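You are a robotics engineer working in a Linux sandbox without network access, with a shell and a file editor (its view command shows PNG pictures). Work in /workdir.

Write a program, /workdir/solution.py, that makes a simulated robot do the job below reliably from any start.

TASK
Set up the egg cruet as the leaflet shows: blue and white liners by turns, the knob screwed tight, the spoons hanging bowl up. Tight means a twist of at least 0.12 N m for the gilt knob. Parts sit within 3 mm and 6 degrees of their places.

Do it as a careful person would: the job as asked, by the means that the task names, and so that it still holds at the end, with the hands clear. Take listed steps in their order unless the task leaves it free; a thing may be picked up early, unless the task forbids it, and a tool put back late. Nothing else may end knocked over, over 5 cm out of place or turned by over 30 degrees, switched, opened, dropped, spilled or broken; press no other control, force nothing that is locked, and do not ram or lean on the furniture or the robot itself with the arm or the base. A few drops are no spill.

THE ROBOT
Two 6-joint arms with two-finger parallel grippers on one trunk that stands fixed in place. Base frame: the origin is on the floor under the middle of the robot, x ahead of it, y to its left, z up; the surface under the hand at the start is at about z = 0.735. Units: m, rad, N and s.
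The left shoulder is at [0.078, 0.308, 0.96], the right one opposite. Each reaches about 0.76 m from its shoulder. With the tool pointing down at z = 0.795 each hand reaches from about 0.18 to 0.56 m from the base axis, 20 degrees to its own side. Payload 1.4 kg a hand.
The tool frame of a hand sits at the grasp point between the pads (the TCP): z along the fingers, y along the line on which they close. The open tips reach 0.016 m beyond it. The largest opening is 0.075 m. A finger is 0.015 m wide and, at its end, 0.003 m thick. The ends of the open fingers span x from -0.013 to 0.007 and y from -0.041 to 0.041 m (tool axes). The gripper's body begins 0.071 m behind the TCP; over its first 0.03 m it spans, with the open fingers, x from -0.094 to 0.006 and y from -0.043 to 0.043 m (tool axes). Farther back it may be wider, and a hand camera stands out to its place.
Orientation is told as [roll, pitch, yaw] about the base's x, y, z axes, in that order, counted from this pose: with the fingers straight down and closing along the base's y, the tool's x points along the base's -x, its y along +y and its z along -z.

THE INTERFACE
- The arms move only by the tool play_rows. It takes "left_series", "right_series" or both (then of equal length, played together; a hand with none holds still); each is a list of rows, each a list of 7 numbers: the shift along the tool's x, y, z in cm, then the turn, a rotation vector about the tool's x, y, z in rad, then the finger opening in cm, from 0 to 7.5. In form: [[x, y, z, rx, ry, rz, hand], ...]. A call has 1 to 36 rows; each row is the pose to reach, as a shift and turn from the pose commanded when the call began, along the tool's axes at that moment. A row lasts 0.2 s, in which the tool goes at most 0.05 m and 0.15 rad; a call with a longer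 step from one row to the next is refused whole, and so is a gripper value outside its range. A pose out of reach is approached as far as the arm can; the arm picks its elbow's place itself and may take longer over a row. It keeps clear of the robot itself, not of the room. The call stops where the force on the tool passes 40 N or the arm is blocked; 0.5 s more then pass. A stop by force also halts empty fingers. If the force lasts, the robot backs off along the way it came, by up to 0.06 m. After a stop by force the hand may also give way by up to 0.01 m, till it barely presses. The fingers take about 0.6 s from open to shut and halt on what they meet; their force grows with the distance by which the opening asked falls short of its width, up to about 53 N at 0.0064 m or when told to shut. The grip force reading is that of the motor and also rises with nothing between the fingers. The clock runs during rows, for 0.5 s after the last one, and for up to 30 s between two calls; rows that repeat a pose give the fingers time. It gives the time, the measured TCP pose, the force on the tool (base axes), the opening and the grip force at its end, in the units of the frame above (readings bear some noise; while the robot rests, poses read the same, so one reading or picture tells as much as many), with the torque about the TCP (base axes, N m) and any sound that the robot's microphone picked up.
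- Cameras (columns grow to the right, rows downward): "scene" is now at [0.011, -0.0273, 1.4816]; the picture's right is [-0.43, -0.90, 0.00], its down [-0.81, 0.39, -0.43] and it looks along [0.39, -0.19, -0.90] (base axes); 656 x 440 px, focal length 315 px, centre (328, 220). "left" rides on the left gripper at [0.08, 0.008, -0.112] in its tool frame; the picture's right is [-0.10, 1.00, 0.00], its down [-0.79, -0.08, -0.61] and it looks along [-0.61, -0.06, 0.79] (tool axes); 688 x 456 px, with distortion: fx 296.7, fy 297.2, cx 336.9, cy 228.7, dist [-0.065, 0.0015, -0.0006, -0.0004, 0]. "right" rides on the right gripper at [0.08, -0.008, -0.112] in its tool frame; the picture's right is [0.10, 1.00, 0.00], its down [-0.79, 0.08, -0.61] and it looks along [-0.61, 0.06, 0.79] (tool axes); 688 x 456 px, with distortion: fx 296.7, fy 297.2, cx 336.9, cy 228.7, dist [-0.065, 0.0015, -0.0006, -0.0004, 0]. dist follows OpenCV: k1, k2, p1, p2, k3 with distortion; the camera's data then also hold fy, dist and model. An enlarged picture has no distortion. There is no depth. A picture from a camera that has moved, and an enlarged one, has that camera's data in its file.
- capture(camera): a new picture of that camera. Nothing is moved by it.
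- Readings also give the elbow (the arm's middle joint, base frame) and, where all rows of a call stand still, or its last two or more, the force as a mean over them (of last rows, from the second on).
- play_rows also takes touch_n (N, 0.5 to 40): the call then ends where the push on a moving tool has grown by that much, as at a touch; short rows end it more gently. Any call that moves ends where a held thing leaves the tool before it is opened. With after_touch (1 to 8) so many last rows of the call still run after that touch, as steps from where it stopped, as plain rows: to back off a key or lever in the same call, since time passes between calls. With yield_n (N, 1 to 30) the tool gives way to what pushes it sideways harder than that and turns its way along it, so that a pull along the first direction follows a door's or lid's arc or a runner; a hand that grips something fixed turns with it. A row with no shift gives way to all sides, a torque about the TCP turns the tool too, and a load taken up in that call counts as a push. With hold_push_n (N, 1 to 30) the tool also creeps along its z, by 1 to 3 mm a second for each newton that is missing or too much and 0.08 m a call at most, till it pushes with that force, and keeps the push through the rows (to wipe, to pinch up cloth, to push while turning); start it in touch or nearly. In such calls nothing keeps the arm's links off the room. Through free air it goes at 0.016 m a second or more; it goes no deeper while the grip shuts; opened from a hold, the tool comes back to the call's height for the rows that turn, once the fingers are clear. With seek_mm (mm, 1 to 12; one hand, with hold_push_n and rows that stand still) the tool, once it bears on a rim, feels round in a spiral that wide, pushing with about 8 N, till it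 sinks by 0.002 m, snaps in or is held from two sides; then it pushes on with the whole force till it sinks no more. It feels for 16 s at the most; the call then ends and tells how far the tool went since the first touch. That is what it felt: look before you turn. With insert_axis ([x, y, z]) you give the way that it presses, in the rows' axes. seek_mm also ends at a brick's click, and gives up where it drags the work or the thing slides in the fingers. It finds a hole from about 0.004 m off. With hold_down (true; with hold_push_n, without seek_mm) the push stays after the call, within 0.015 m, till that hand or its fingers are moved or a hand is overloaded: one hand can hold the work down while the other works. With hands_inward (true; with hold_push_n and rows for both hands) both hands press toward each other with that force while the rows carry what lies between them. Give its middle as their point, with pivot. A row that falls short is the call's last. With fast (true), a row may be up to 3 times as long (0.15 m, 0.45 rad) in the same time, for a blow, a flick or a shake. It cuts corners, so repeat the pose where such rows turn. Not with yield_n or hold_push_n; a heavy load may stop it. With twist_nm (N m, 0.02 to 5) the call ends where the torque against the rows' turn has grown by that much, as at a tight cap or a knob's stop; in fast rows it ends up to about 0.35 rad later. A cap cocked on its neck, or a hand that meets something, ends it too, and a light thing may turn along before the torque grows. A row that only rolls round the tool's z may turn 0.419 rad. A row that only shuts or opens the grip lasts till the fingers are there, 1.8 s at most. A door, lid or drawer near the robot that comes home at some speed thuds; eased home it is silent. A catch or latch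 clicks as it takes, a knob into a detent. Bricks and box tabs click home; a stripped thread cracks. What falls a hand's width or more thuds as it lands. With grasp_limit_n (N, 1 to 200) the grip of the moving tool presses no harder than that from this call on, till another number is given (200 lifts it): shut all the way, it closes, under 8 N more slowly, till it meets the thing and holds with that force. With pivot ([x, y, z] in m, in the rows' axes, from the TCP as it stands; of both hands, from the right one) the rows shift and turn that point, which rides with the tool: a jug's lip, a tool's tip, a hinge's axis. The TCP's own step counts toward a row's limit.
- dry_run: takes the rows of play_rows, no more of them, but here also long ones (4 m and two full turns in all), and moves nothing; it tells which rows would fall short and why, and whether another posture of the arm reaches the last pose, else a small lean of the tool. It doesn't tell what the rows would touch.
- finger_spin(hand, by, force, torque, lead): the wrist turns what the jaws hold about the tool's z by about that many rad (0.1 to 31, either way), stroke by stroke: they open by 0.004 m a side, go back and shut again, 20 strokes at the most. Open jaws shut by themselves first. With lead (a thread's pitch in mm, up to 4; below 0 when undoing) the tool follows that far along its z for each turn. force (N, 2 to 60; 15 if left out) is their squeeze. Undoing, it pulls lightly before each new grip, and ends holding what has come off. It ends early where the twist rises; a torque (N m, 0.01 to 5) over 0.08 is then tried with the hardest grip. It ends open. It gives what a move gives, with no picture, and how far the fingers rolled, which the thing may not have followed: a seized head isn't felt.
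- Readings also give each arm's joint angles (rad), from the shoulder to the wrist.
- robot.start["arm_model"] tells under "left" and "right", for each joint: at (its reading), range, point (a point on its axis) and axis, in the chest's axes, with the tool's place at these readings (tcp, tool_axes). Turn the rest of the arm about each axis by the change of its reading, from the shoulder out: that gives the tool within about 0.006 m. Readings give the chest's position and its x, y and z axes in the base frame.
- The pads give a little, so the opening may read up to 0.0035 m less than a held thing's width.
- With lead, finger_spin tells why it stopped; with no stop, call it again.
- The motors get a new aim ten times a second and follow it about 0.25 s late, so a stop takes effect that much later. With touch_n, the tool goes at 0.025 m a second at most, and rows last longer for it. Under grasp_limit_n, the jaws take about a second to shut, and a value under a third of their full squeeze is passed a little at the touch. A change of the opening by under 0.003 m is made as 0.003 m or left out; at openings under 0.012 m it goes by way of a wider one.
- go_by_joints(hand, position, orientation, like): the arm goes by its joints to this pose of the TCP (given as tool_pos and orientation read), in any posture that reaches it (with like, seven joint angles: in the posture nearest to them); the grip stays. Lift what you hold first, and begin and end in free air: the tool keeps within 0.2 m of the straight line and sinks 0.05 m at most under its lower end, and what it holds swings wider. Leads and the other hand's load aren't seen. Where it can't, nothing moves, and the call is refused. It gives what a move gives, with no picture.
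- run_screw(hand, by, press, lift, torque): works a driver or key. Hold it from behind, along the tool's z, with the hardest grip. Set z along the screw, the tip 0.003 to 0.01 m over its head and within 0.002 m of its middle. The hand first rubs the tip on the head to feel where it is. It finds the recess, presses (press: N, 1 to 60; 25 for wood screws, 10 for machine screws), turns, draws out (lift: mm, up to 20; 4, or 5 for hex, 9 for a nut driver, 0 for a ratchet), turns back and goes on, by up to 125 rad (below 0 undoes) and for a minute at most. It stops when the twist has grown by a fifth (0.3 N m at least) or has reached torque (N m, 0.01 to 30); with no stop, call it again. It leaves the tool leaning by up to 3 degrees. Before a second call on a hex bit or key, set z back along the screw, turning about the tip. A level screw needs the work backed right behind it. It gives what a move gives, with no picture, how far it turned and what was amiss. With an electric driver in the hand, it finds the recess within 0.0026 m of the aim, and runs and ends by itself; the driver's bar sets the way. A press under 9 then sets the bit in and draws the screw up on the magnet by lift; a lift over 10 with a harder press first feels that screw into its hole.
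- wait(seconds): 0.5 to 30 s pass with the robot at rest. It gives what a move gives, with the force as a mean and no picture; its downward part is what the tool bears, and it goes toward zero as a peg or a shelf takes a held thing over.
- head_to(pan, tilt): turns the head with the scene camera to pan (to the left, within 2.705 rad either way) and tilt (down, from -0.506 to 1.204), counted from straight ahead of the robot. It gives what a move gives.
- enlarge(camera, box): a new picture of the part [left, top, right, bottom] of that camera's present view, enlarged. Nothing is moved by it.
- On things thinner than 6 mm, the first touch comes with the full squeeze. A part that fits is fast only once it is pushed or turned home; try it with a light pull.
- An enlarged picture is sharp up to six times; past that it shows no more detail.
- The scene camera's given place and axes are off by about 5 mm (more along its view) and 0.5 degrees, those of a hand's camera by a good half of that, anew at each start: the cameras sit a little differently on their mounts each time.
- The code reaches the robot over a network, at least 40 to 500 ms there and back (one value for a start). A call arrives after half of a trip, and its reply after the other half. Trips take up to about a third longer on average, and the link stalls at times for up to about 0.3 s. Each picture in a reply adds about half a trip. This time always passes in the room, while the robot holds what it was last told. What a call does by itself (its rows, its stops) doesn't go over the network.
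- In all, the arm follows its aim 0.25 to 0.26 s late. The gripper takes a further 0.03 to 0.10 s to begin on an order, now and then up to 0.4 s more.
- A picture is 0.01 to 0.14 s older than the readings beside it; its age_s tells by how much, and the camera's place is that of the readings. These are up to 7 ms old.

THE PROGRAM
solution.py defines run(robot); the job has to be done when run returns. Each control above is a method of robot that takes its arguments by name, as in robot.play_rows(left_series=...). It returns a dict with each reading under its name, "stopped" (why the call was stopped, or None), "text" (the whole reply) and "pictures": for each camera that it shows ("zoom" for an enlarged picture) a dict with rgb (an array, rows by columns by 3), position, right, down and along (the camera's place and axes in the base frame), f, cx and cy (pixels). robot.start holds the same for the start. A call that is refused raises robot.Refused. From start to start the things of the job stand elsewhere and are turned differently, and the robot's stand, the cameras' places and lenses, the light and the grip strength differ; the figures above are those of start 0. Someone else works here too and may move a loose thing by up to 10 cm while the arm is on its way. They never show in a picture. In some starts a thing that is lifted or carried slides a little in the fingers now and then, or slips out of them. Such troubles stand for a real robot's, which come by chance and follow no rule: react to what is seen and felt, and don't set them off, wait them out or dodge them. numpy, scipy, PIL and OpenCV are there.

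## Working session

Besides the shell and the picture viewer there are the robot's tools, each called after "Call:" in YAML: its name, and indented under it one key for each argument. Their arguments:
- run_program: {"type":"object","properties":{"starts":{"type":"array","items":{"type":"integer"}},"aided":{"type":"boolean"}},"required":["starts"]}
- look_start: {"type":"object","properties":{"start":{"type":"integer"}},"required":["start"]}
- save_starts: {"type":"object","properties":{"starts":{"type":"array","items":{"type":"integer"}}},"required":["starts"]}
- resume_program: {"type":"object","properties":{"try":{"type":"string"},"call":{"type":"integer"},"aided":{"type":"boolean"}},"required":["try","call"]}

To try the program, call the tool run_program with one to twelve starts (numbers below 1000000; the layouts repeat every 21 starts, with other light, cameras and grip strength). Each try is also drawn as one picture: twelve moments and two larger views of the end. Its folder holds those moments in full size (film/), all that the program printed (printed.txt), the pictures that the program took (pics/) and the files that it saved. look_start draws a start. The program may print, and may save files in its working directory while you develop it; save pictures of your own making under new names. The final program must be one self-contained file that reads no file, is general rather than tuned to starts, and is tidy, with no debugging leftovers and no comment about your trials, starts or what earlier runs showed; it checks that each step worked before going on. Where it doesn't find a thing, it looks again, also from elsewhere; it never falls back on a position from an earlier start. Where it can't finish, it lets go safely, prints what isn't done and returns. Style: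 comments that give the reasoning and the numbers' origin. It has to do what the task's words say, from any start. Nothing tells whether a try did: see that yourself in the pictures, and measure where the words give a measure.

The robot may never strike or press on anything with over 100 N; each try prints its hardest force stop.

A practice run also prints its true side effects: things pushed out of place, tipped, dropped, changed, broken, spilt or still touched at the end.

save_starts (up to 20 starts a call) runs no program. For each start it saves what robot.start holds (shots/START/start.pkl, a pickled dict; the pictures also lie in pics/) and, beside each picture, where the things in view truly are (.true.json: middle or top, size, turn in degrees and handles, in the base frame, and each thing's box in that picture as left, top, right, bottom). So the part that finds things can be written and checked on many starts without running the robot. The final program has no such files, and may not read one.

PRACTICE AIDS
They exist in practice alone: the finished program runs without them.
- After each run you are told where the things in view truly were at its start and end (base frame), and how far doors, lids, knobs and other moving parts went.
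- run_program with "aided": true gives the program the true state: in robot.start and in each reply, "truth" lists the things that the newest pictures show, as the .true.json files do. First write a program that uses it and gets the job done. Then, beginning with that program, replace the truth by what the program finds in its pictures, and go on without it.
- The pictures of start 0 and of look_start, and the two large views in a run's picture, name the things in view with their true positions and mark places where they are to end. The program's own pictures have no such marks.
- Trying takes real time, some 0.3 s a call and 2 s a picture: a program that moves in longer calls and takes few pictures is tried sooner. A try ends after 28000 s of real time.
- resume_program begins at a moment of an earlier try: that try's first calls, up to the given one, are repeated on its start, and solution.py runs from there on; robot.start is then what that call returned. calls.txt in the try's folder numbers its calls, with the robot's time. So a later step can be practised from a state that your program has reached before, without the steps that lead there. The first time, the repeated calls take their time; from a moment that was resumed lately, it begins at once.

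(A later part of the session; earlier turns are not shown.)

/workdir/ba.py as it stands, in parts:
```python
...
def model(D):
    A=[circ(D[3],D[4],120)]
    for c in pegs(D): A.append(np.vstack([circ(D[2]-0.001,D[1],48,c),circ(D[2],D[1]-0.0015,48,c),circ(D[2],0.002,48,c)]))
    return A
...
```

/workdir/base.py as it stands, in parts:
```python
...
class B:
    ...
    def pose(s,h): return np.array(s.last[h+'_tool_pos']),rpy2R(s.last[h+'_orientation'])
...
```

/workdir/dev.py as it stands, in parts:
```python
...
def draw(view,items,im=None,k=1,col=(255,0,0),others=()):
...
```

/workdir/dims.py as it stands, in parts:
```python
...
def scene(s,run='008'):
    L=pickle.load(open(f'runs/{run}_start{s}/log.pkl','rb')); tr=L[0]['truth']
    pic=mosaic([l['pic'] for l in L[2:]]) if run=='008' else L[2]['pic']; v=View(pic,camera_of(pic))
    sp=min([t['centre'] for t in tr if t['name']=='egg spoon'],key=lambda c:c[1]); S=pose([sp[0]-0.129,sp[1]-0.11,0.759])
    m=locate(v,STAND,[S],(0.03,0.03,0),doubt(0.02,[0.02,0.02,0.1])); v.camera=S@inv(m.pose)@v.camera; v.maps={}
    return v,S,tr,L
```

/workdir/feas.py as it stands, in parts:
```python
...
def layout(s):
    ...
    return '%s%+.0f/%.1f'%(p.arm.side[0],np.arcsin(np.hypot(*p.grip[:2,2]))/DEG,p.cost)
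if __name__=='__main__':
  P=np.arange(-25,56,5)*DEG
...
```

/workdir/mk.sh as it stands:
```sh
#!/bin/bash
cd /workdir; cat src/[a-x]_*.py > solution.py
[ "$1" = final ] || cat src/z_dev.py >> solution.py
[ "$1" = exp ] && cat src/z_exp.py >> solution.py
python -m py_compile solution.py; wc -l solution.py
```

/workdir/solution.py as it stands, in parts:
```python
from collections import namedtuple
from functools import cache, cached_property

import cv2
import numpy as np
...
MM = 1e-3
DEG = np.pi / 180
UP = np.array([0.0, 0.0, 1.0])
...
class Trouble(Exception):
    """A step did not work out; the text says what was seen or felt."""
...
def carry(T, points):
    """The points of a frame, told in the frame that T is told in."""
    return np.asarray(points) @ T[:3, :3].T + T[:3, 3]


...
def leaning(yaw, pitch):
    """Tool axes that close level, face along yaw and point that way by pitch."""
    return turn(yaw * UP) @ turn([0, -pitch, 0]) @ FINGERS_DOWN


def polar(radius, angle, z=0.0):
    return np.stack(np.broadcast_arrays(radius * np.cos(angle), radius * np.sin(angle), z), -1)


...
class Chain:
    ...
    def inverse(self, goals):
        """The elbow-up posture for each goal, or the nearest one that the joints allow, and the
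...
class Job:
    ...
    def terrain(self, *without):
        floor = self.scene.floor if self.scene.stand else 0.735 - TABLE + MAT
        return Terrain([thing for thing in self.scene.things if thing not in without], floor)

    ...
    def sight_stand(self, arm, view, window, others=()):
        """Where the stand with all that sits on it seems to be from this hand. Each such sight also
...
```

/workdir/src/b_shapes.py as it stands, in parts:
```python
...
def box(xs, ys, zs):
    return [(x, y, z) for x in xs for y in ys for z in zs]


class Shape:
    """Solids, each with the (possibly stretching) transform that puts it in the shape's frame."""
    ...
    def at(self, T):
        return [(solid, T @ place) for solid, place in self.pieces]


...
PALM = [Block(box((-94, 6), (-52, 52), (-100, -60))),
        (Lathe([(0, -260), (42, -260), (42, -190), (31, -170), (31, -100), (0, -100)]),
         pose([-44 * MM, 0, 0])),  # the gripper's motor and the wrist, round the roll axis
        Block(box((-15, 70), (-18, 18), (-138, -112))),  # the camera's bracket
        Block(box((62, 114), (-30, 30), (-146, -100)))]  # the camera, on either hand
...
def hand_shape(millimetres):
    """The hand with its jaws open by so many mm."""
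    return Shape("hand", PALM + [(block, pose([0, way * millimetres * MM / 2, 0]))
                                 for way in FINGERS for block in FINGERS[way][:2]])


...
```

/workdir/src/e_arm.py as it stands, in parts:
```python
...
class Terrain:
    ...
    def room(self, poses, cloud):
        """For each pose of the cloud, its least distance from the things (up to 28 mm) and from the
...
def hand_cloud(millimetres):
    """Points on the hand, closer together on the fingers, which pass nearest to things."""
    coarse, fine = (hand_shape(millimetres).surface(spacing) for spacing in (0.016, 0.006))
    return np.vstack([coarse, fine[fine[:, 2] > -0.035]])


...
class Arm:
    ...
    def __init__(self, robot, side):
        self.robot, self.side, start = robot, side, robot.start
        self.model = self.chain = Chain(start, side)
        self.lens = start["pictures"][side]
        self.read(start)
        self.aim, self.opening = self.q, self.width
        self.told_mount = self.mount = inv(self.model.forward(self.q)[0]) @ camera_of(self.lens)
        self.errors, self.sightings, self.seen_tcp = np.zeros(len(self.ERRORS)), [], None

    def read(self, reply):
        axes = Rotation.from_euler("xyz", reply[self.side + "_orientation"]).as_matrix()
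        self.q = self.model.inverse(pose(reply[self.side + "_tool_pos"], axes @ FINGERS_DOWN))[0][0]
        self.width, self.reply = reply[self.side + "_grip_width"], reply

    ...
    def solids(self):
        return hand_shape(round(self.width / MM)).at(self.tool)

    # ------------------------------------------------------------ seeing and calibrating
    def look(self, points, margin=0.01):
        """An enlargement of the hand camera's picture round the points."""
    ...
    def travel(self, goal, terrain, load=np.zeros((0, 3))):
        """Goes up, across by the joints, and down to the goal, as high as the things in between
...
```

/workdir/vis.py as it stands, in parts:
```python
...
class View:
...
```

```bash
cd /workdir && cat src/g_job.py src/z_dev.py src/z_exp.py
```

```text
# ---------------------------------------------------------------- the job

def parking_pose(arm):
    """Beside its own shoulder, where the arm hides nothing of the table from the head."""
    way = np.sign(arm.model.points[0][1])
    return pose([0.12, 0.53 * way, 0.97], leaning(1.3 * way, 0.1))


class Job:
    def __init__(self, robot):
        self.robot, self.scene = robot, Scene(robot)
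        self.arms = [Arm(robot, side) for side in ("left", "right")]

    def terrain(self, *without):
        floor = self.scene.floor if self.scene.stand else 0.735 - TABLE + MAT
        return Terrain([thing for thing in self.scene.things if thing not in without], floor)

    def park(self, arm):
        if np.linalg.norm(difference(arm.aimed, parking_pose(arm))) > 0.15:
            arm.travel(parking_pose(arm), self.terrain())

    # ------------------------------------------------------------ finding the hand by the stand

    def sight_stand(self, arm, view, window, others=()):
        """Where the stand with all that sits on it seems to be from this hand. Each such sight also
        improves the arm's calibration; the answer is given in the improved frame."""
        stand, seated = self.scene.stand, [t for t in self.scene.things if t.seated]
        whole = Shape("cruet", STAND.pieces + [piece for thing in seated if thing.shape is not SPOON
                                               for piece in thing.shape.at(inv(stand.pose) @ thing.pose)])
        others = solids(self.scene.things, stand, *seated) + arm.solids + list(others)
        tilt = min(0.07, 4 * window)
        guesses = stand.pose @ spun(np.arange(-int(tilt / 0.03), int(tilt / 0.03) + 1) * 0.03)
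        match = locate(view, whole, guesses, (window, window, 0.6 * window), doubt(window, tilt), others)
        if match.score < SURE:
            raise Trouble(f"the {arm.side} hand can't make out the stand")
        marks, before = polar(0.078, np.arange(3) * 120 * DEG, 0.02), view.camera
        arm.calibrate(carry(match.pose, marks), carry(stand.pose, marks))
        view.camera = arm.tool @ arm.mount
        return view.camera @ inv(before) @ match.pose

    def calibrate(self, arm):
        """Looks at the stand from several sides. The same pictures show the fingertips, which tell
        where the camera sits on the hand."""
        middle, terrain = self.scene.stand.pose[:3, 3], self.terrain()
        bearing = np.arctan2(*(middle - arm.model.points[0])[1::-1])
        sights = []
        for swing, pitch in ((0, 5), (45, 15), (0, 30), (-45, 15), (-80, 0), (80, 0)):
            R = leaning(bearing + swing * DEG, pitch * DEG)
            eye = R @ arm.mount[:3, 3]  # the camera looks through between the fingers at the stand
            poses = np.array([pose(middle + 0.04 * UP + far * eye / eye[2], R)
                              for far in np.arange(0.07, 0.2, 0.01)])
            clear = (terrain.room(poses, hand_cloud(75)) > 0.025) & (arm.chain.inverse(poses)[1] > 0.005)
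            clear &= poses[:, 2, 3] > middle[2] + (0.13 if sights else 0.16)
            if not clear.any():
                continue
            arm.travel(poses[np.argmax(clear)], terrain)
            rim = carry(self.scene.stand.pose, polar(0.105, np.arange(12) * 30 * DEG))
            tips = carry(arm.tool, box((-0.02, 0.01), (-0.045, 0.045), (0.016,)))
            window = 0.04 if not sights else 0.02
            view = arm.look(np.vstack([rim, tips]), window)
            self.sight_stand(arm, view, window)
            sights.append((view, arm.width))
        if len(sights) < 2:
            raise Trouble(f"the {arm.side} hand can't get a view of the stand")
        for view, _ in sights:
            view.camera = arm.mount
        lines, spread = finger_lines(arm.width), doubt(4 * MM, 0.002)
        shifts = lattice(1.5 * MM, 9 * MM, 9 * MM, 10 * MM)
        scores = sum(view.scan(lines, np.eye(4), shifts, 1.5 * MM) for view, _ in sights)
        fingers = fit([(view, []) for view, _ in sights], lines, pose(shifts[np.argmax(scores)]),
                      2 * MM, np.eye(4), spread)
        arm.seen_tcp = carry(inv(arm.mount), fingers.pose[:3, 3])
        arm.calibrate()

    # ------------------------------------------------------------ taking and setting down

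    def take(self, plan):
        """Hovers, looks, comes down, grips and lifts."""
        arm, thing, handling = plan.arm, plan.thing, HANDLING[plan.thing.shape]
        arm.opening = handling.width + JAW_PLAY
        arm.travel(shifted(thing.pose @ plan.grip, 0.04 * UP), self.terrain())
        view = arm.look(carry(thing.pose, thing.shape.cloud[::20]), 0.025)
        others = solids(self.scene.things, thing) + arm.solids
        match = locate(view, thing.shape, [thing.pose], (0.018, 0.018, 0.012), doubt(0.008, 0.04), others)
        if match.score < 0.4:
            raise Trouble(f"the {thing.shape.name} is not where it was")
        grasp = match.pose @ plan.grip
        arm.sink(shifted(grasp, 0.02 * UP))
        if arm.sink(grasp, touch_n=12) and arm.tool[2, 3] > grasp[2, 3] + 3 * MM:
            raise Trouble(f"the fingers met something on their way down to the {thing.shape.name}")
        arm.jaws(0, grasp_limit_n=handling.squeeze)
        if abs(arm.width - handling.width) > 5 * MM:
            raise Trouble(f"the {thing.shape.name} is not between the fingers")
        self.scene.things.remove(thing)
        held = inv(arm.tool) @ match.pose
        held[1, 3] -= carry(held, handling.height * UP)[1]  # the jaws have centred it
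        arm.glide(shifted(arm.aimed, (handling.lift + 0.035) * UP))
        return held

    def sight_held(self, arm, view, shape, held):
        """How the thing sits in the fingers. The pads keep it centred, but it may slide or swing."""
        spread = doubt([4 * MM, 1 * MM, 4 * MM], [0.03, 0.1, 0.05], arm.tool[:3, :3])
        match = locate(view, shape, [arm.tool @ held], (0.006, 0.006, 0.006), spread, arm.solids)
        if match.score < 0.4:
            raise Trouble(f"the {shape.name} can't be made out in the fingers")
        return inv(arm.tool) @ match.pose

    def seat(self, plan, held):
        arm, shape, handling = plan.arm, plan.thing.shape, HANDLING[plan.thing.shape]
        stand = self.scene.stand.pose
        place = inv(stand) @ plan.goal
        load = carry(held, shape.surface(0.008))
        arm.travel(shifted(plan.goal @ inv(held), (handling.entry + 0.018) * UP), self.terrain(), load)
        for gap in (0.009, 0.003):
            marks = carry(stand, polar(0.09, np.arange(12) * 30 * DEG))
            marks = marks[flat(marks - plan.goal[:3, 3]) < 0.11]
            view = arm.look(np.vstack([marks, carry(arm.tool, load)]), 0.015)
            seen = self.sight_stand(arm, view, 0.006, shape.at(arm.tool @ held))
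            held = self.sight_held(arm, view, shape, held)
            goal = seen @ place @ inv(held)
            arm.sink(shifted(goal, (handling.entry + gap) * UP))
        arm.sink(shifted(goal, -1.5 * MM * UP), touch_n=8)
        short = arm.tool[2, 3] - goal[2, 3]
        arm.jaws(arm.width + JAW_PLAY)
        arm.glide(shifted(arm.aimed, 0.035 * UP))
        self.scene.things.append(Thing(shape, plan.goal, seated=True))
        return short

    def plan_for(self, thing, seat):
        handling, terrain = HANDLING[thing.shape], self.terrain(thing)
        hosts = [t for t in self.scene.things if t.seated and flat(t.pose[:3, 3] - seat[:3, 3]) < 0.01]
        there = self.terrain(thing, *hosts, *[self.scene.stand] * (flat(seat[:3, 3] - self.scene.stand.pose[:3, 3]) < 0.01))
        goals = seat @ spun(np.arange(handling.alike) * 2 * np.pi / handling.alike)
        plans = [plan_move(arm, thing, goals, np.arange(-25, 56, 5) * DEG, terrain, there, handling.entry)
                 for arm in self.arms]
        return min(filter(None, plans), key=lambda plan: plan.cost, default=None)

    def fill(self, seats):
        seats = [(shape, self.scene.stand.pose @ place) for shape, place in seats]
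        while seats:
            self.scene.survey()
            loose = self.scene.loose(*{shape for shape, _ in seats})
            ways = [[flat(thing.middle - seat[:3, 3]) ** 2 + (thing.shape is not shape)
                     for shape, seat in seats] for thing in loose]
            plans = [(self.plan_for(loose[i], seats[j][1]), j) for i, j in zip(*linear_sum_assignment(ways))]
            plan, j = min((p for p in plans if p[0]), key=lambda p: p[0].cost)
            self.seat(plan, self.take(plan))
            del seats[j]
            self.park(plan.arm)

    def prepare(self):
        for arm in self.arms:
            self.park(arm)
        self.scene.find_fixtures()
        self.scene.survey()
        for arm in self.arms:
            self.calibrate(arm)
            self.park(arm)

    def run(self):
        self.prepare()
        self.fill([(CUP, place) for place in PEG_PLACES])


def run(robot):
    Job(robot).run()


# ================================================================ development only
import pickle, time, traceback
np.set_printoptions(precision=4, suppress=True, linewidth=170)
_LOG = open('log.txt', 'w'); _REC = []; _STATE = dict(depth=0, n=0, t0=time.time(), job=None)
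def log(*a): print('[%3d %5.0f]' % (_STATE['n'], time.time() - _STATE['t0']), *a, file=_LOG, flush=True)
def ptxt(T): return '%s t%.1f y%.0f' % ((T[:3, 3] * 1000).round(1), tilt_of(T) / DEG, yaw_of(T) / DEG)
def dtxt(A, B): d = difference(A, B); return '%s %s' % ((d[:3] * 1000).round(1), (d[3:] / DEG).round(1))
def _registry():
    out = {}
    for name in ('STAND', 'CUP', 'BLUE_LINER', 'RING', 'KNOB', 'SPOON', 'RACK', 'LEAFLET', 'DECK'):
        for i, (s, _) in enumerate(globals()[name].pieces): out.setdefault(id(s), (name, i))
    for i, (s, _) in enumerate(hand_shape(0).pieces): out[id(s)] = ('hand', i)
    return out
_REG = _registry()
_view_init = View.__init__
def _vi(self, picture, camera): _view_init(self, picture, camera); self.picture = picture
View.__init__ = _vi
_locate = locate
def locate(view, shape, guesses, window, spread, others=(), tries=3):
    m = _locate(view, shape, guesses, window, spread, others, tries)
    if view.size[0] < 700 and 'along' in view.picture:
        hand = view.camera[2, 3] < 1.3
        if not hasattr(view, 'jpg'): view.jpg = cv2.imencode('.jpg', view.picture['rgb'], [1, 97, cv2.IMWRITE_JPEG_SAMPLING_FACTOR, cv2.IMWRITE_JPEG_SAMPLING_FACTOR_444])[1]
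        _REC.append(dict(n=_STATE['n'], jpg=view.jpg, lens={k: view.picture[k] for k in ('f', 'cx', 'cy')}, camera=view.camera.copy(), name=shape.name, hand=hand,
                         pieces=[(_REG.get(id(s)), T) for s, T in shape.pieces], guesses=np.array(guesses), window=window, spread=spread, tries=tries,
                         others=[(_REG.get(id(s)), T) for s, T in others], pose=m.pose, score=m.score, tag=_STATE.get('tag')))
        if hand: log('  #%d %s %.2f' % (len(_REC) - 1, shape.name, m.score), dtxt(m.pose, guesses[len(guesses) // 2]))
    return m
def _wrap(cls, name, after=None, before=None):
    f = getattr(cls, name)
    def g(self, *a, **k):
        if before: before(self, *a, **k)
        r = f(self, *a, **k)
        if after: after(self, r, *a, **k)
        return r
    setattr(cls, name, g)
def _moved(tag):
    return lambda s, r, goal, *a, **k: log(' ', tag, s.side[0], 'err', dtxt(s.tool, goal), 'F', s.reply[s.side + '_force'], 'w %.1f' % (s.width * 1000), s.reply['stopped'] or '')
_wrap(Arm, 'glide', _moved('glide')); _wrap(Arm, 'travel', _moved('travel'))
_wrap(Arm, 'jaws', lambda s, r, *a, **k: log('  jaws', 'w %.1f' % (s.width * 1000), 'f', s.reply[s.side + '_grasp_force'], 'F', s.reply[s.side + '_force']))
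_wrap(Job, 'calibrate', lambda s, r, arm: log('CAL', arm.side, (arm.errors[:6] / DEG).round(1), (arm.errors[6:9] * 1000).round(1), (arm.errors[12:15] * 1000).round(1)))
def _plan(s, p, *a):
    _STATE['tag'] = 'take'
    log('TAKE', p.thing.shape.name, p.arm.side, 'cost %.2f' % p.cost, ptxt(p.thing.pose), 'pitch %.0f' % (np.arccos(-p.grip[2, 2]) / DEG), '->', ptxt(p.goal))
_wrap(Job, 'take', before=_plan)
_wrap(Job, 'seat', lambda s, r, *a: log('SEATED', r), lambda s, *a: _STATE.update(tag='seat'))
def _surveyed(s, r):
    old = _STATE.get('known', []); _STATE['known'] = list(s.things)
    log('SURVEY missing', {k.name: v for k, v in s.missing().items()}, 'new', '; '.join(t.shape.name + ptxt(t.pose) for t in s.loose(*KIT) if t not in old and (old or t.shape is KNOB or tilt_of(t.pose) > 0.1)))
_wrap(Scene, 'survey', _surveyed)
class _Robot:
    def __init__(s, r): s.r = r; s.start = r.start; s.Refused = r.Refused
    def __getattr__(s, name):
        def f(**k):
            r = getattr(s.r, name)(**k); _STATE['n'] += name != 'dry_run'; _STATE['reply'] = r
            if r.get('truth'): _STATE['truth'] = r['truth']
            extra = [l for l in r['text'].split('\n') if any(w in l.lower() for w in ('sound', 'heard', 'short', 'slip', 'left the'))]
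            if extra or name == 'finger_spin': log('   TEXT', name, extra if name != 'finger_spin' else r['text'][:400])
            return r
        return f
_run = run
def run(robot):
    try: (globals().get('experiment') or _run)(_Robot(robot))
    except Exception: log(traceback.format_exc()); print(traceback.format_exc()[-300:])
    finally: log('END'); pickle.dump(_REC, open('rec.pkl', 'wb'))
def experiment(robot):
    job=Job(robot); a=job.arms[1]; T0=a.model.forward(a.aim)[0]
    def dry(Ts): log(robot.dry_run(right_series=[[float(x) for x in [*(inv(T0)@t)[:3,3]*100,*rotvec((inv(T0)@t)[:3,:3]),7.5]] for t in Ts])['text'][:260])
    dry([pose([0.12,-0.05,z],leaning(0.9,0)) for z in np.arange(0.96,0.7,-0.02)])
    dry([pose([x,-0.05,0.74],leaning(0.9,0)) for x in np.arange(0.3,0.1,-0.02)])
    job.run()
```

```bash
cd /workdir && sed -i 's/self.aim, self.opening = self.q, self.width$/self.aim, self.opening = self.q, min(self.width, 0.075)/' src/e_arm.py && ./mk.sh
```

```text
1285 solution.py
```

Call:
run_program:
  starts: [4]

```text
start 4: the program ran to its end; ended at 32 s after 30 calls; force stops 0; side effects: none; picture: runs/011_start4/film.png
truly, at the start (base frame, m): silver egg cup middle [0.335, -0.033, 0.764], turned -90.0 degrees; blue china liner middle [0.459, -0.011, 0.76], turned 91.0 degrees; silver egg cup middle [0.424, -0.369, 0.764], turned -65.0 degrees; white china liner middle [0.431, 0.092, 0.76], turned 55.0 degrees; silver egg cup middle [0.357, 0.079, 0.764], turned 155.0 degrees; blue china liner middle [0.486, 0.163, 0.76], turned -5.0 degrees; silver egg cup middle [0.406, -0.461, 0.764], turned 129.0 degrees; white china liner middle [0.507, -0.35, 0.76], turned 147.0 degrees; silver egg cup middle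 [0.361, 0.168, 0.764], turned -31.0 degrees; blue china liner middle [0.485, -0.473, 0.76], turned 127.0 degrees; silver egg cup middle [0.335, -0.537, 0.764], turned -90.0 degrees; white china liner middle [0.425, -0.537, 0.76], turned -90.0 degrees; spoon ring middle [0.629, -0.471, 0.75], turned 22.0 degrees; egg spoon middle [0.549, -0.093, 0.798], turned -90.0 degrees; egg spoon middle [0.549, -0.043, 0.798], turned -90.0 degrees; egg spoon middle [0.549, 0.007, 0.798], turned -90.0 degrees
truly, at the end (base frame, m): silver egg cup middle [0.335, -0.033, 0.764], turned -90.0 degrees; blue china liner middle [0.459, -0.011, 0.76], turned 91.0 degrees; silver egg cup middle [0.424, -0.369, 0.764], turned -65.0 degrees; white china liner middle [0.431, 0.092, 0.76], turned 55.0 degrees; silver egg cup middle [0.357, 0.079, 0.764], turned 155.0 degrees; blue china liner middle [0.486, 0.163, 0.76], turned -5.0 degrees; silver egg cup middle [0.406, -0.461, 0.764], turned 129.0 degrees; white china liner middle [0.507, -0.35, 0.76], turned 147.0 degrees; silver egg cup middle [0.361, 0.168, 0.764], turned -31.0 degrees; blue china liner middle [0.485, -0.473, 0.76], turned 127.0 degrees; silver egg cup middle [0.335, -0.537, 0.764], turned -90.0 degrees; white china liner middle [0.425, -0.537, 0.76], turned -90.0 degrees; spoon ring middle [0.629, -0.471, 0.75], turned 22.0 degrees; egg spoon middle [0.549, -0.093, 0.798], turned -90.0 degrees; egg spoon middle [0.549, -0.043, 0.798], turned -90.0 degrees; egg spoon middle [0.549, 0.007, 0.798], turned -90.0 degrees
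  File "solution.py", line 1113, in calibrate
    self.sight_stand(arm, view, window)
    ~~~~~~~~~~~~~~~~^^^^^^^^^^^^^^^^^^^
  File "solution.py", line 1087, in sight_stand
    raise Trouble(f"the {arm.side} hand can't make out the stand")
<run_path>.Trouble: the left hand can't make out the stand
```

```bash
cd /workdir && cat runs/011_start4/log.txt | cut -c1-260; cat dev.py; ls runs/011_start4 runs/011_start4/pics | head -60
```

```text
[  1     3]   travel l err [1.5 1.2 2.4] [ 0.   0.1 -0.4] F [0.6, -0.5, 0.9] w 75.1 
[  2     5]   travel r err [ 0.4  0.7 -1.4] [0.  0.3 0.3] F [-0.4, -1.5, 0.0] w 75.1 
[ 28    39] SURVEY missing {} new knob[ 538.  -533.9  746.1] t3.1 y0
[ 29    41]   travel l err [0.6 0.  2.8] [-0.2 -0.1  0.3] F [0.2, -0.4, 0.0] w 75.1 
[ 30    42]   #26 cruet 0.00 [0. 0. 0.] [ 0.   0.  -3.4]
[ 30    42] Traceback (most recent call last):
  File "solution.py", line 1283, in run
    try: (globals().get('experiment') or _run)(_Robot(robot))
         ~~~~~~~~~~~~~~~~~~~~~~~~~~~~~~~~~~~~~^^^^^^^^^^^^^^^
  File "solution.py", line 1218, in run
    Job(robot).run()
    ~~~~~~~~~~~~~~^^
  File "solution.py", line 1213, in run
    self.prepare()
    ~~~~~~~~~~~~^^
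  File "solution.py", line 1209, in prepare
    self.calibrate(arm)
    ~~~~~~~~~~~~~~^^^^^
  File "solution.py", line 1253, in g
    r = f(self, *a, **k)
  File "solution.py", line 1113, in calibrate
    self.sight_stand(arm, view, window)
    ~~~~~~~~~~~~~~~~^^^^^^^^^^^^^^^^^^^
  File "solution.py", line 1087, in sight_stand
    raise Trouble(f"the {arm.side} hand can't make out the stand")
<run_path>.Trouble: the left hand can't make out the stand

[ 30    42] END
import glob,pickle,json,time,sys
for f in sorted(glob.glob('/workdir/src/[a-x]_*.py')): exec(compile(open(f).read(),f,'exec'))
from vis import grid,loadpic
np.set_printoptions(precision=4,suppress=True,linewidth=170)
def draw(view,items,im=None,k=1,col=(255,0,0),others=()):
    if im is None:
        im=np.clip(view.layers[...,:3],0,255).astype(np.uint8)
        if k!=1: im=cv2.resize(im,None,fx=k,fy=k,interpolation=cv2.INTER_CUBIC)
        im=np.ascontiguousarray(im)
    for shape,T in items:
        P,N,t=view.outline(shape,T,others)
        for p in (view.pixels(carry(T,P))+0.5)*k-0.5: cv2.circle(im,(int(round(p[0]*16)),int(round(p[1]*16))),12,col,-1,cv2.LINE_AA,4)
    return im
def crop(view,im,P,half,k=1,out=300):
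    p=(view.pixels(P)+0.5)*k; h=int(half*view.pixels_per_metre(P)*k)
    return cv2.resize(cv2.getRectSubPix(im,(2*h,2*h),(float(p[0]),float(p[1]))),(out,out),interpolation=cv2.INTER_AREA if 2*h>out else cv2.INTER_CUBIC)
def ptxt(T): return '%s tilt %.1f yaw %.1f'%((T[:3,3]*1000).round(1),tilt_of(T)/DEG,yaw_of(T)/DEG)
runs/011_start4:
calls.txt
film
film.png
log.txt
pics
printed.txt
rec.pkl
solution.py

runs/011_start4/pics:
000_left.json
000_left.png
000_right.json
000_right.png
000_scene.json
000_scene.png
005_scene.json
005_scene.png
006_zoom.json
006_zoom.png
007_zoom.json
007_zoom.png
008_zoom.json
008_zoom.png
009_zoom.json
009_zoom.png
010_zoom.json
010_zoom.png
011_zoom.json
011_zoom.png
012_zoom.json
012_zoom.png
013_zoom.json
013_zoom.png
015_zoom.json
015_zoom.png
016_zoom.json
016_zoom.png
017_zoom.json
017_zoom.png
018_zoom.json
018_zoom.png
019_zoom.json
019_zoom.png
020_zoom.json
020_zoom.png
021_zoom.json
021_zoom.png
022_zoom.json
022_zoom.png
023_zoom.json
023_zoom.png
024_zoom.json
024_zoom.png
025_zoom.json
025_zoom.png
026_zoom.json
026_zoom.png
027_zoom.json
```

View /workdir/runs/011_start4/film.png

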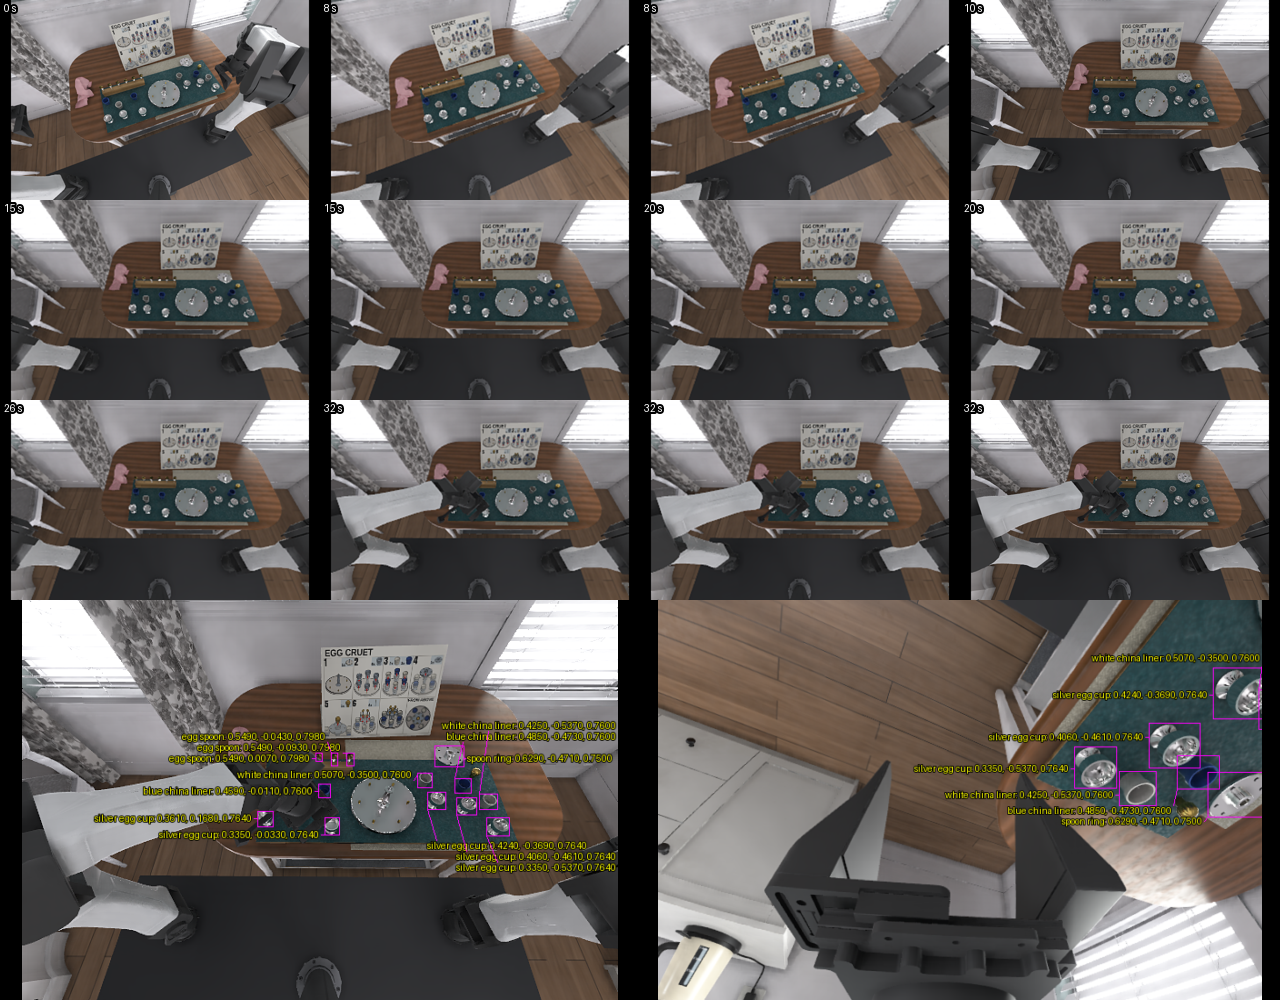

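```bash
cd /workdir && cat vis.py | head -30; cat > rec.py <<'EOF'
import sys
from dev import *
def piece(key):
    if key is None: return None
    name,i=key
    return (hand_shape(0) if name=='hand' else globals()[name]).pieces[i][0]
def load(run): return pickle.load(open(glob.glob('/workdir/runs/%s*/rec.pkl'%run)[0],'rb'))
def unpack(r):
    pic=dict(r['lens'],rgb=cv2.imdecode(r['jpg'],1))
    view=View(pic,r['camera'])
    shape=Shape(r['name'],[(piece(k),T) for k,T in r['pieces'] if k is not None])
    others=[(piece(k),T) for k,T in r['others'] if k is not None]
    return view,shape,others
def show(r,guess=True,size=None):
    view,shape,others=unpack(r); im=None
    if guess: im=draw(view,[(shape,r['guesses'][len(r['guesses'])//2])],None,col=(0,160,255),others=others)
    im=draw(view,[(shape,r['pose'])],im,others=others)
    return im
if __name__=='__main__':
    R=load(sys.argv[1]); ims=[]
    guess='-g' in sys.argv
    ids=[a for a in sys.argv[2:] if a[0]!='-']
    for k in ids:
        r=R[int(k)]; im=show(r,guess)
        cv2.putText(im,'#%s %s %.2f'%(k,r['name'],r['score']),(5,22),0,0.7,(255,255,0),2)
        ims.append(cv2.resize(im,(688,456)))
    n=1 if len(ims)==1 else 2 if len(ims)<=4 else 3
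    while len(ims)%n: ims.append(np.zeros_like(ims[0]))
    im=np.vstack([np.hstack(ims[i:i+n]) for i in range(0,len(ims),n)])
    if n==3: im=cv2.resize(im,None,fx=0.75,fy=0.75,interpolation=cv2.INTER_AREA)
    cv2.imwrite('pics/r.png',im[...,::-1])
EOF
python rec.py 011_start4 26 -g
```

```text
import numpy as np, cv2, pickle, json
from scipy.spatial.transform import Rotation as Rot
from scipy.optimize import least_squares
from scipy.ndimage import map_coordinates
np.set_printoptions(precision=4,suppress=True,linewidth=170)
R0=np.diag([-1.,1.,-1.])
def rv(v): return Rot.from_rotvec(v).as_matrix()
def lg(R): return Rot.from_matrix(R).as_rotvec()
def rpy2R(o): return Rot.from_euler('xyz',o).as_matrix()@R0
def loadpic(f):
    d=json.load(open(f[:-4]+'.json')); d={k:(np.array(v) if isinstance(v,list) else v) for k,v in d.items()}; d['rgb']=cv2.imread(f)[:,:,::-1].copy(); return d
def grid(ims,cols,out,scale=1):
    h=max(i.shape[0] for i in ims); w=max(i.shape[1] for i in ims)
    ims=[cv2.copyMakeBorder(i,0,h-i.shape[0],0,w-i.shape[1],0) for i in ims]
    while len(ims)%cols: ims.append(np.zeros_like(ims[0]))
    m=np.vstack([np.hstack(ims[i:i+cols]) for i in range(0,len(ims),cols)])
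    if scale!=1: m=cv2.resize(m,None,fx=scale,fy=scale,interpolation=cv2.INTER_AREA if scale<1 else cv2.INTER_CUBIC)
    cv2.imwrite(out,m[:,:,::-1])
class View:
    def __init__(s,pic):
        s.rgb=pic['rgb']; im=cv2.GaussianBlur(pic['rgb'].astype(np.float32),(0,0),0.8)
        s.f,s.c=pic['f'],np.array([pic['cx'],pic['cy']])
        M=np.c_[pic['right'],pic['down'],pic['along']]; u,_,vt=np.linalg.svd(M); s.R=u@vt; s.t=np.array(pic['position'])
        lum=im.mean(2); s.ch={'lum':np.log(lum+20),'gold':(im[...,0]+im[...,1]-2*im[...,2])/(im.sum(2)+45)}
        s.h,s.w=lum.shape
    def px(s,X): return s.c-0.5+s.f*X[...,:2]/X[...,2:]
    def look(s,ch,P): return map_coordinates(s.ch[ch],[P[...,1],P[...,0]],order=1,mode='nearest')
    def edges(s,ch,P,N,rng,sign):
        d=np.arange(-rng-1,rng+1.01,0.5)
        v=s.look(ch,P[:,None]+d[None,:,None]*N[:,None]); g=v[:,2:]-v[:,:-2]; d=d[1:-1]
```

View /workdir/pics/r.png

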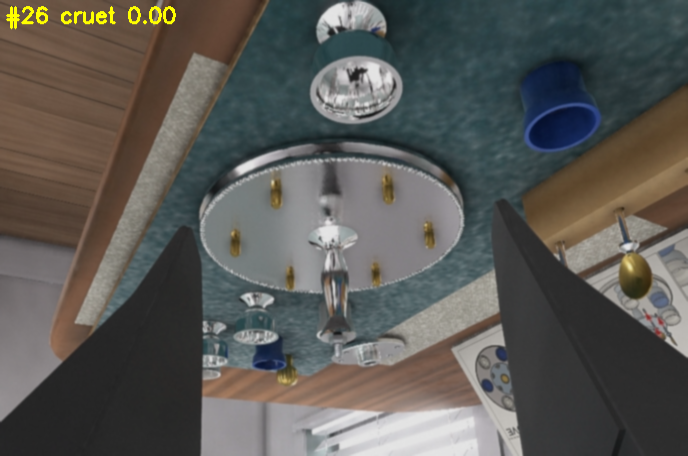

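```bash
cd /workdir && python - <<'EOF'
import re
p='src/e_arm.py'; s=open(p).read()
s=s.replace('''        return hand_shape(round(self.width / MM)).at(self.tool)
''','''        """What of the hand can hide things from its camera: the fingers."""
        return hand_shape(round(self.width / MM)).at(self.tool)[len(PALM):]
''')
open(p,'w').write(s)
EOF
./mk.sh
```

```text
1286 solution.py
```

Call:
run_program:
  starts: [4]

```text
start 4: the program ran to its end; ended at 32 s after 31 calls; force stops 0; side effects: none; picture: runs/012_start4/film.png
truly, at the start (base frame, m): silver egg cup middle [0.335, -0.033, 0.764], turned -90.0 degrees; blue china liner middle [0.459, -0.011, 0.76], turned 91.0 degrees; silver egg cup middle [0.424, -0.369, 0.764], turned -65.0 degrees; white china liner middle [0.431, 0.092, 0.76], turned 55.0 degrees; silver egg cup middle [0.357, 0.079, 0.764], turned 155.0 degrees; blue china liner middle [0.486, 0.163, 0.76], turned -5.0 degrees; silver egg cup middle [0.406, -0.461, 0.764], turned 129.0 degrees; white china liner middle [0.507, -0.35, 0.76], turned 147.0 degrees; silver egg cup middle [0.361, 0.168, 0.764], turned -31.0 degrees; blue china liner middle [0.485, -0.473, 0.76], turned 127.0 degrees; silver egg cup middle [0.335, -0.537, 0.764], turned -90.0 degrees; white china liner middle [0.425, -0.537, 0.76], turned -90.0 degrees; spoon ring middle [0.629, -0.471, 0.75], turned 22.0 degrees; egg spoon middle [0.549, -0.093, 0.798], turned -90.0 degrees; egg spoon middle [0.549, -0.043, 0.798], turned -90.0 degrees; egg spoon middle [0.549, 0.007, 0.798], turned -90.0 degrees
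truly, at the end (base frame, m): silver egg cup middle [0.335, -0.033, 0.764], turned -90.0 degrees; blue china liner middle [0.459, -0.011, 0.76], turned 91.0 degrees; silver egg cup middle [0.424, -0.369, 0.764], turned -65.0 degrees; white china liner middle [0.431, 0.092, 0.76], turned 55.0 degrees; silver egg cup middle [0.357, 0.079, 0.764], turned 155.0 degrees; blue china liner middle [0.486, 0.163, 0.76], turned -5.0 degrees; silver egg cup middle [0.406, -0.461, 0.764], turned 129.0 degrees; white china liner middle [0.507, -0.35, 0.76], turned 147.0 degrees; silver egg cup middle [0.361, 0.168, 0.764], turned -31.0 degrees; blue china liner middle [0.485, -0.473, 0.76], turned 127.0 degrees; silver egg cup middle [0.335, -0.537, 0.764], turned -90.0 degrees; white china liner middle [0.425, -0.537, 0.76], turned -90.0 degrees; spoon ring middle [0.629, -0.471, 0.75], turned 22.0 degrees; egg spoon middle [0.549, -0.093, 0.798], turned -90.0 degrees; egg spoon middle [0.549, -0.043, 0.798], turned -90.0 degrees; egg spoon middle [0.549, 0.007, 0.798], turned -90.0 degrees
repare
    self.calibrate(arm)
    ~~~~~~~~~~~~~~^^^^^
  File "solution.py", line 1254, in g
    r = f(self, *a, **k)
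  File "solution.py", line 1117, in calibrate
    raise Trouble(f"the {arm.side} hand can't get a view of the stand")
<run_path>.Trouble: the left hand can't get a view of the stand
```

```bash
cd /workdir && head -8 runs/012_start4/log.txt | cut -c1-260; cat feas.py; python rec.py 012_start4 26 -g
```

```text
[  1     3]   travel l err [1.  0.8 2.8] [ 0.   0.2 -0.4] F [0.7, -0.8, 0.7] w 75.1 
[  2     5]   travel r err [0.3 0.  0. ] [0.  0.1 0.3] F [-0.7, -0.6, 0.0] w 75.1 
[ 29    38] SURVEY missing {} new knob[ 537.5 -534.7  746.2] t3.2 y0
[ 30    41]   travel l err [0.3 0.4 2.6] [-0.1  0.   0.2] F [0.7, -0.3, 2.4] w 75.1 
[ 31    43]   #27 cruet 0.92 [ 2.7 -8.9 16.9] [-2.3 -1.5  1.3]
[ 31    43] Traceback (most recent call last):
  File "solution.py", line 1284, in run
    try: (globals().get('experiment') or _run)(_Robot(robot))
from dev import *
class R: pass
def layout(s):
    tr=json.load(open(glob.glob(f'shots/{s}/pics/*scene.true.json')[0]))['things']
    for f in glob.glob(f'shots/{s}/pics/*.true.json'):
        for t in json.load(open(f))['things']:
            if not any(np.allclose(t['centre'],u['centre']) for u in tr): tr.append(t)
    try: tr=pickle.load(open(f'runs/008_start{s}/log.pkl','rb'))[0]['truth']
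    except: pass
    sp=min([t['centre'] for t in tr if t['name']=='egg spoon'],key=lambda c:c[1]); S=pose([sp[0]-0.129,sp[1]-0.11,0.759])
    rack=pose([sp[0],sp[1]+0.125,0.743]); things=[Thing(STAND,S),Thing(RACK,rack),Thing(DECK,np.eye(4))]+[Thing(SPOON,rack@p) for p in SLOT_PLACES]
    for t in tr:
        sh={'silver':CUP,'blue':BLUE_LINER,'white':WHITE_LINER,'spoon':RING}.get(t['name'].split()[0])
        if sh: things.append(Thing(sh,pose([*t['centre'][:2],t['foot_top_z'][0]+(0.005 if t['tilt'] else 0)],turn((t['yaw']+30)*DEG*UP))))
    r=R(); r.start=pickle.load(open(f'shots/{s}/start.pkl','rb'))
    return S,things,[Arm(r,'left'),Arm(r,'right')]
def desc(p):
    if p is None: return 'NONE'
    return '%s%+.0f/%.1f'%(p.arm.side[0],np.arcsin(np.hypot(*p.grip[:2,2]))/DEG,p.cost)
if __name__=='__main__':
  P=np.arange(-25,56,5)*DEG
  for s in range(20):
    t0=time.time(); S,things,arms=layout(s); out=[]; hosts={}
    rnd=lambda T,n:T@spun(np.arange(n)*2*np.pi/n)
    for stage,seats in (('cup',[(CUP,S@p) for p in PEG_PLACES]),('liner',[((BLUE_LINER,WHITE_LINER)[k%2],S@shifted(p,0.02*UP)) for k,p in enumerate(PEG_PLACES)]),('ring',[(RING,shifted(S,0.084*UP))]),('spoon',[(SPOON,S@shifted(p,0.016*UP)) for p in HOLE_PLACES])):
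        out.append('| '+stage); seats=list(enumerate(seats))
        if stage=='spoon': things.append(Thing(KNOB,shifted(S,0.103*UP)))
        while seats:
            loose=[t for t in things if t.shape in [x[1][0] for x in seats] and not hasattr(t,'done')]
            if not loose: break
            C=np.array([[flat(t.pose[:3,3]-T[:3,3])**2+(t.shape is not sh) for k,(sh,T) in seats] for t in loose]); best=[]
            for i,j in zip(*linear_sum_assignment(C)):
                t=loose[i]; k,(sh,T)=seats[j]; here=Terrain([x for x in things if x is not t],0.743)
                there=Terrain([x for x in things if x is not t and x is not hosts.get(k)],0.743) if stage=='liner' else here
                if stage=='ring': there=Terrain([x for x in things if x is not t and x.shape is not STAND],0.743)
                n=6 if sh is RING else 24
                pl=[p for p in (plan_move(a,t,rnd(T,n),P,here,there,HANDLING[sh].entry) for a in arms) if p]
                best.append((min(pl,key=lambda p:p.cost) if pl else None,t,j))
            p,t,j=min(best,key=lambda b:b[0].cost if b[0] else 99); k,(sh,T)=seats.pop(j)
            out.append(desc(p)+('(%.2f,%.2f)'%tuple(t.pose[:2,3]) if p is None or p.cost>1.5 else '')); t.pose=T; t.done=True
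            if sh is CUP: hosts[k]=t
    print(s,S[:2,3].round(2),' '.join(out),'%.0fs'%(time.time()-t0))
```

View /workdir/pics/r.png

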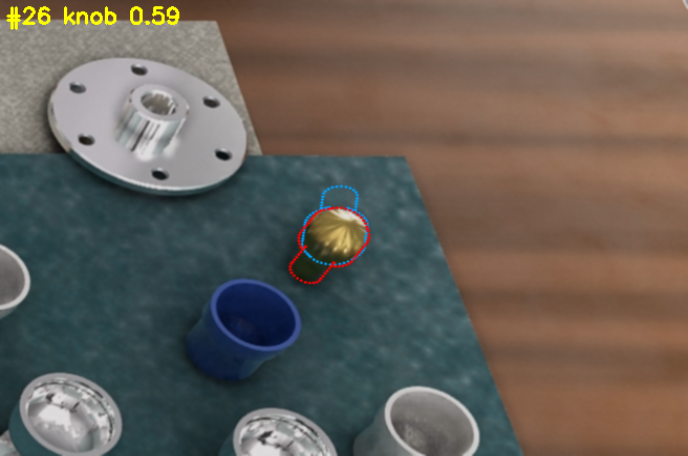

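```bash
cd /workdir && python - <<'EOF'
p='src/g_job.py'; s=open(p).read()
a=s.index('    def calibrate(self, arm):'); b=s.index('        for view, _ in sights:\n            view.camera = arm.mount')
s=s[:a]+'''    def viewpoints(self, arm, count):
        """Tool poses from which the camera sees the stand, with postures as unlike as may be."""
        middle = self.scene.stand.pose[:3, 3] + 0.02 * UP
        bearing, poses = np.arctan2(*(middle - arm.model.points[0])[1::-1]), []
        for swing, pitch, slant, far in product(range(-75, 76, 15), range(0, 41, 10), (35, 45, 55),
                                                (0.27, 0.31, 0.35)):
            if 8 < slant - pitch < 38:  # the stand then shows between or beyond the fingertips
                R, heading = leaning(bearing + swing * DEG, pitch * DEG), bearing + swing * DEG
                eye = middle + far * polar(-np.sin(slant * DEG), heading, np.cos(slant * DEG))
                poses.append(pose(eye - R @ arm.mount[:3, 3], R))
        poses = np.array(poses)
        q, reserve = arm.chain.inverse(poses)
        fine = (reserve > 0.01) & (poses[:, 2, 3] > middle[2] + 0.06)
        fine &= self.terrain().room(poses, hand_cloud(75)) > 0.027
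        if not fine.any():
            raise Trouble(f"the {arm.side} hand can't get a view of the stand")
        poses, q = poses[fine], q[fine] * [1, 1, 1, 1, 1, 0.4]
        chosen = [np.argmax(poses[:, 2, 3])]  # the highest first, while the hand's place is unsure
        while len(chosen) < count:
            chosen.append(np.argmax(np.linalg.norm(q[:, None] - q[chosen], axis=2).min(1)))
        return poses[chosen]

    def calibrate(self, arm):
        """Looks at the stand from several sides. The same pictures show the fingertips, which tell
        where the camera sits on the hand."""
        sights = []
        for goal in self.viewpoints(arm, 4):
            arm.travel(goal, self.terrain())
            rim = carry(self.scene.stand.pose, polar(0.105, np.arange(12) * 30 * DEG))
            tips = carry(arm.tool, box((-0.02, 0.01), (-0.045, 0.045), (0.016,)))
            window = 0.04 if not sights else 0.02
            view = arm.look(np.vstack([rim, tips]), window)
            self.sight_stand(arm, view, window)
            sights.append((view, arm.width))
'''+s[b:]
open(p,'w').write(s)
p='src/a_core.py'; s=open(p).read()
s=s.replace("from functools import cache, cached_property\n","from functools import cache, cached_property\nfrom itertools import product\n")
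open(p,'w').write(s)
EOF
./mk.sh; cat > t1.py <<'EOF'
from feas import *
for s in range(0,20):
    S,things,arms=layout(s); j=Job.__new__(Job); j.scene=R(); j.scene.things=things; j.scene.stand=things[0]; j.scene.floor=0.743
    for a in arms:
        try: v=j.viewpoints(a,4); q=a.chain.inverse(v)[0]; print(s,a.side,np.ptp(q,axis=0).round(2),v[:,2,3].round(2))
        except Trouble as e: print(s,e)
EOF
python t1.py | head -20
```

```text
1297 solution.py
0 left [0.53 0.69 1.14 1.   0.95 1.67] [0.97 0.94 0.94 0.93]
0 right [1.01 0.54 0.65 0.81 0.98 2.88] [0.99 0.95 0.9  0.89]
1 left [0.64 1.02 1.23 0.96 1.3  2.91] [0.99 0.95 0.9  0.9 ]
1 right [0.76 0.98 1.11 0.85 1.24 2.64] [0.99 0.95 0.9  0.95]
2 left [0.57 0.56 0.99 0.81 0.78 2.02] [0.97 0.94 0.9  0.94]
2 right [0.88 0.88 1.1  0.82 0.98 2.87] [0.99 0.95 0.95 0.99]
3 left [0.65 1.02 1.23 0.96 1.3  2.91] [0.99 0.95 0.9  0.9 ]
3 right [0.89 0.99 1.03 0.77 0.96 3.17] [0.99 0.95 0.95 0.92]
4 left [0.59 0.48 0.8  0.63 1.08 1.66] [0.97 0.94 0.94 0.94]
4 right [0.85 0.75 1.08 0.95 0.95 2.89] [0.99 0.95 0.92 0.99]
5 left [0.57 0.57 0.98 0.8  0.78 2.02] [0.97 0.94 0.9  0.94]
5 right [0.88 0.89 1.12 0.82 0.97 2.87] [0.99 0.95 0.95 0.99]
6 left [0.64 1.02 1.22 0.96 1.3  2.91] [0.99 0.94 0.9  0.9 ]
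6 right [0.89 1.   1.02 0.77 0.96 3.17] [0.99 0.95 0.95 0.92]
7 left [0.58 0.57 0.98 0.81 0.79 2.02] [0.97 0.95 0.9  0.95]
7 right [0.88 0.89 1.11 0.82 0.97 2.87] [0.99 0.95 0.95 0.99]
8 left [0.64 1.02 1.23 0.96 1.3  2.91] [0.99 0.95 0.9  0.9 ]
8 right [0.89 0.99 1.03 0.77 0.96 3.17] [0.99 0.95 0.95 0.92]
9 left [0.64 1.02 1.22 0.96 1.3  2.91] [0.99 0.94 0.9  0.9 ]
9 right [0.7  0.72 0.98 1.12 0.96 2.56] [0.99 0.92 0.92 0.9 ]
```

Call:
run_program:
  starts: [4]

```text
start 4: the program ran to its end; ended at 82 s after 48 calls; force stops 0; side effects: none; picture: runs/013_start4/film.png
truly, at the start (base frame, m): silver egg cup middle [0.335, -0.033, 0.764], turned -90.0 degrees; blue china liner middle [0.459, -0.011, 0.76], turned 91.0 degrees; silver egg cup middle [0.424, -0.369, 0.764], turned -65.0 degrees; white china liner middle [0.431, 0.092, 0.76], turned 55.0 degrees; silver egg cup middle [0.357, 0.079, 0.764], turned 155.0 degrees; blue china liner middle [0.486, 0.163, 0.76], turned -5.0 degrees; silver egg cup middle [0.406, -0.461, 0.764], turned 129.0 degrees; white china liner middle [0.507, -0.35, 0.76], turned 147.0 degrees; silver egg cup middle [0.361, 0.168, 0.764], turned -31.0 degrees; blue china liner middle [0.485, -0.473, 0.76], turned 127.0 degrees; silver egg cup middle [0.335, -0.537, 0.764], turned -90.0 degrees; white china liner middle [0.425, -0.537, 0.76], turned -90.0 degrees; spoon ring middle [0.629, -0.471, 0.75], turned 22.0 degrees; egg spoon middle [0.549, -0.093, 0.798], turned -90.0 degrees; egg spoon middle [0.549, -0.043, 0.798], turned -90.0 degrees; egg spoon middle [0.549, 0.007, 0.798], turned -90.0 degrees
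truly, at the end (base frame, m): silver egg cup middle [0.335, -0.033, 0.764], turned -90.0 degrees; blue china liner middle [0.459, -0.011, 0.76], turned 91.0 degrees; silver egg cup middle [0.424, -0.369, 0.764], turned -65.0 degrees; white china liner middle [0.431, 0.092, 0.76], turned 55.0 degrees; silver egg cup middle [0.357, 0.079, 0.764], turned 155.0 degrees; blue china liner middle [0.486, 0.163, 0.76], turned -5.0 degrees; silver egg cup middle [0.406, -0.461, 0.764], turned 129.0 degrees; white china liner middle [0.507, -0.35, 0.76], turned 147.0 degrees; silver egg cup middle [0.361, 0.168, 0.764], turned -31.0 degrees; blue china liner middle [0.485, -0.473, 0.76], turned 127.0 degrees; silver egg cup middle [0.335, -0.537, 0.764], turned -90.0 degrees; white china liner middle [0.425, -0.537, 0.76], turned -90.0 degrees; spoon ring middle [0.629, -0.471, 0.75], turned 22.0 degrees; egg spoon middle [0.549, -0.093, 0.798], turned -90.0 degrees; egg spoon middle [0.549, -0.043, 0.798], turned -90.0 degrees; egg spoon middle [0.549, 0.007, 0.798], turned -90.0 degrees
e = self.terrain(thing, *hosts, *[self.scene.stand] * (flat(seat[:3, 3] - self.scene.stand.pose[:3, 3]) < 0.01))
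                                         ~~~~~~~~~~~~~~~~~~~^~~~~~~~~~~~~~~~~~~~~~~~~~~~~~~~~~~~~~~~~~~~~~~~~~~~~~~~~~~
TypeError: can't multiply sequence by non-int of type 'numpy.bool'
```

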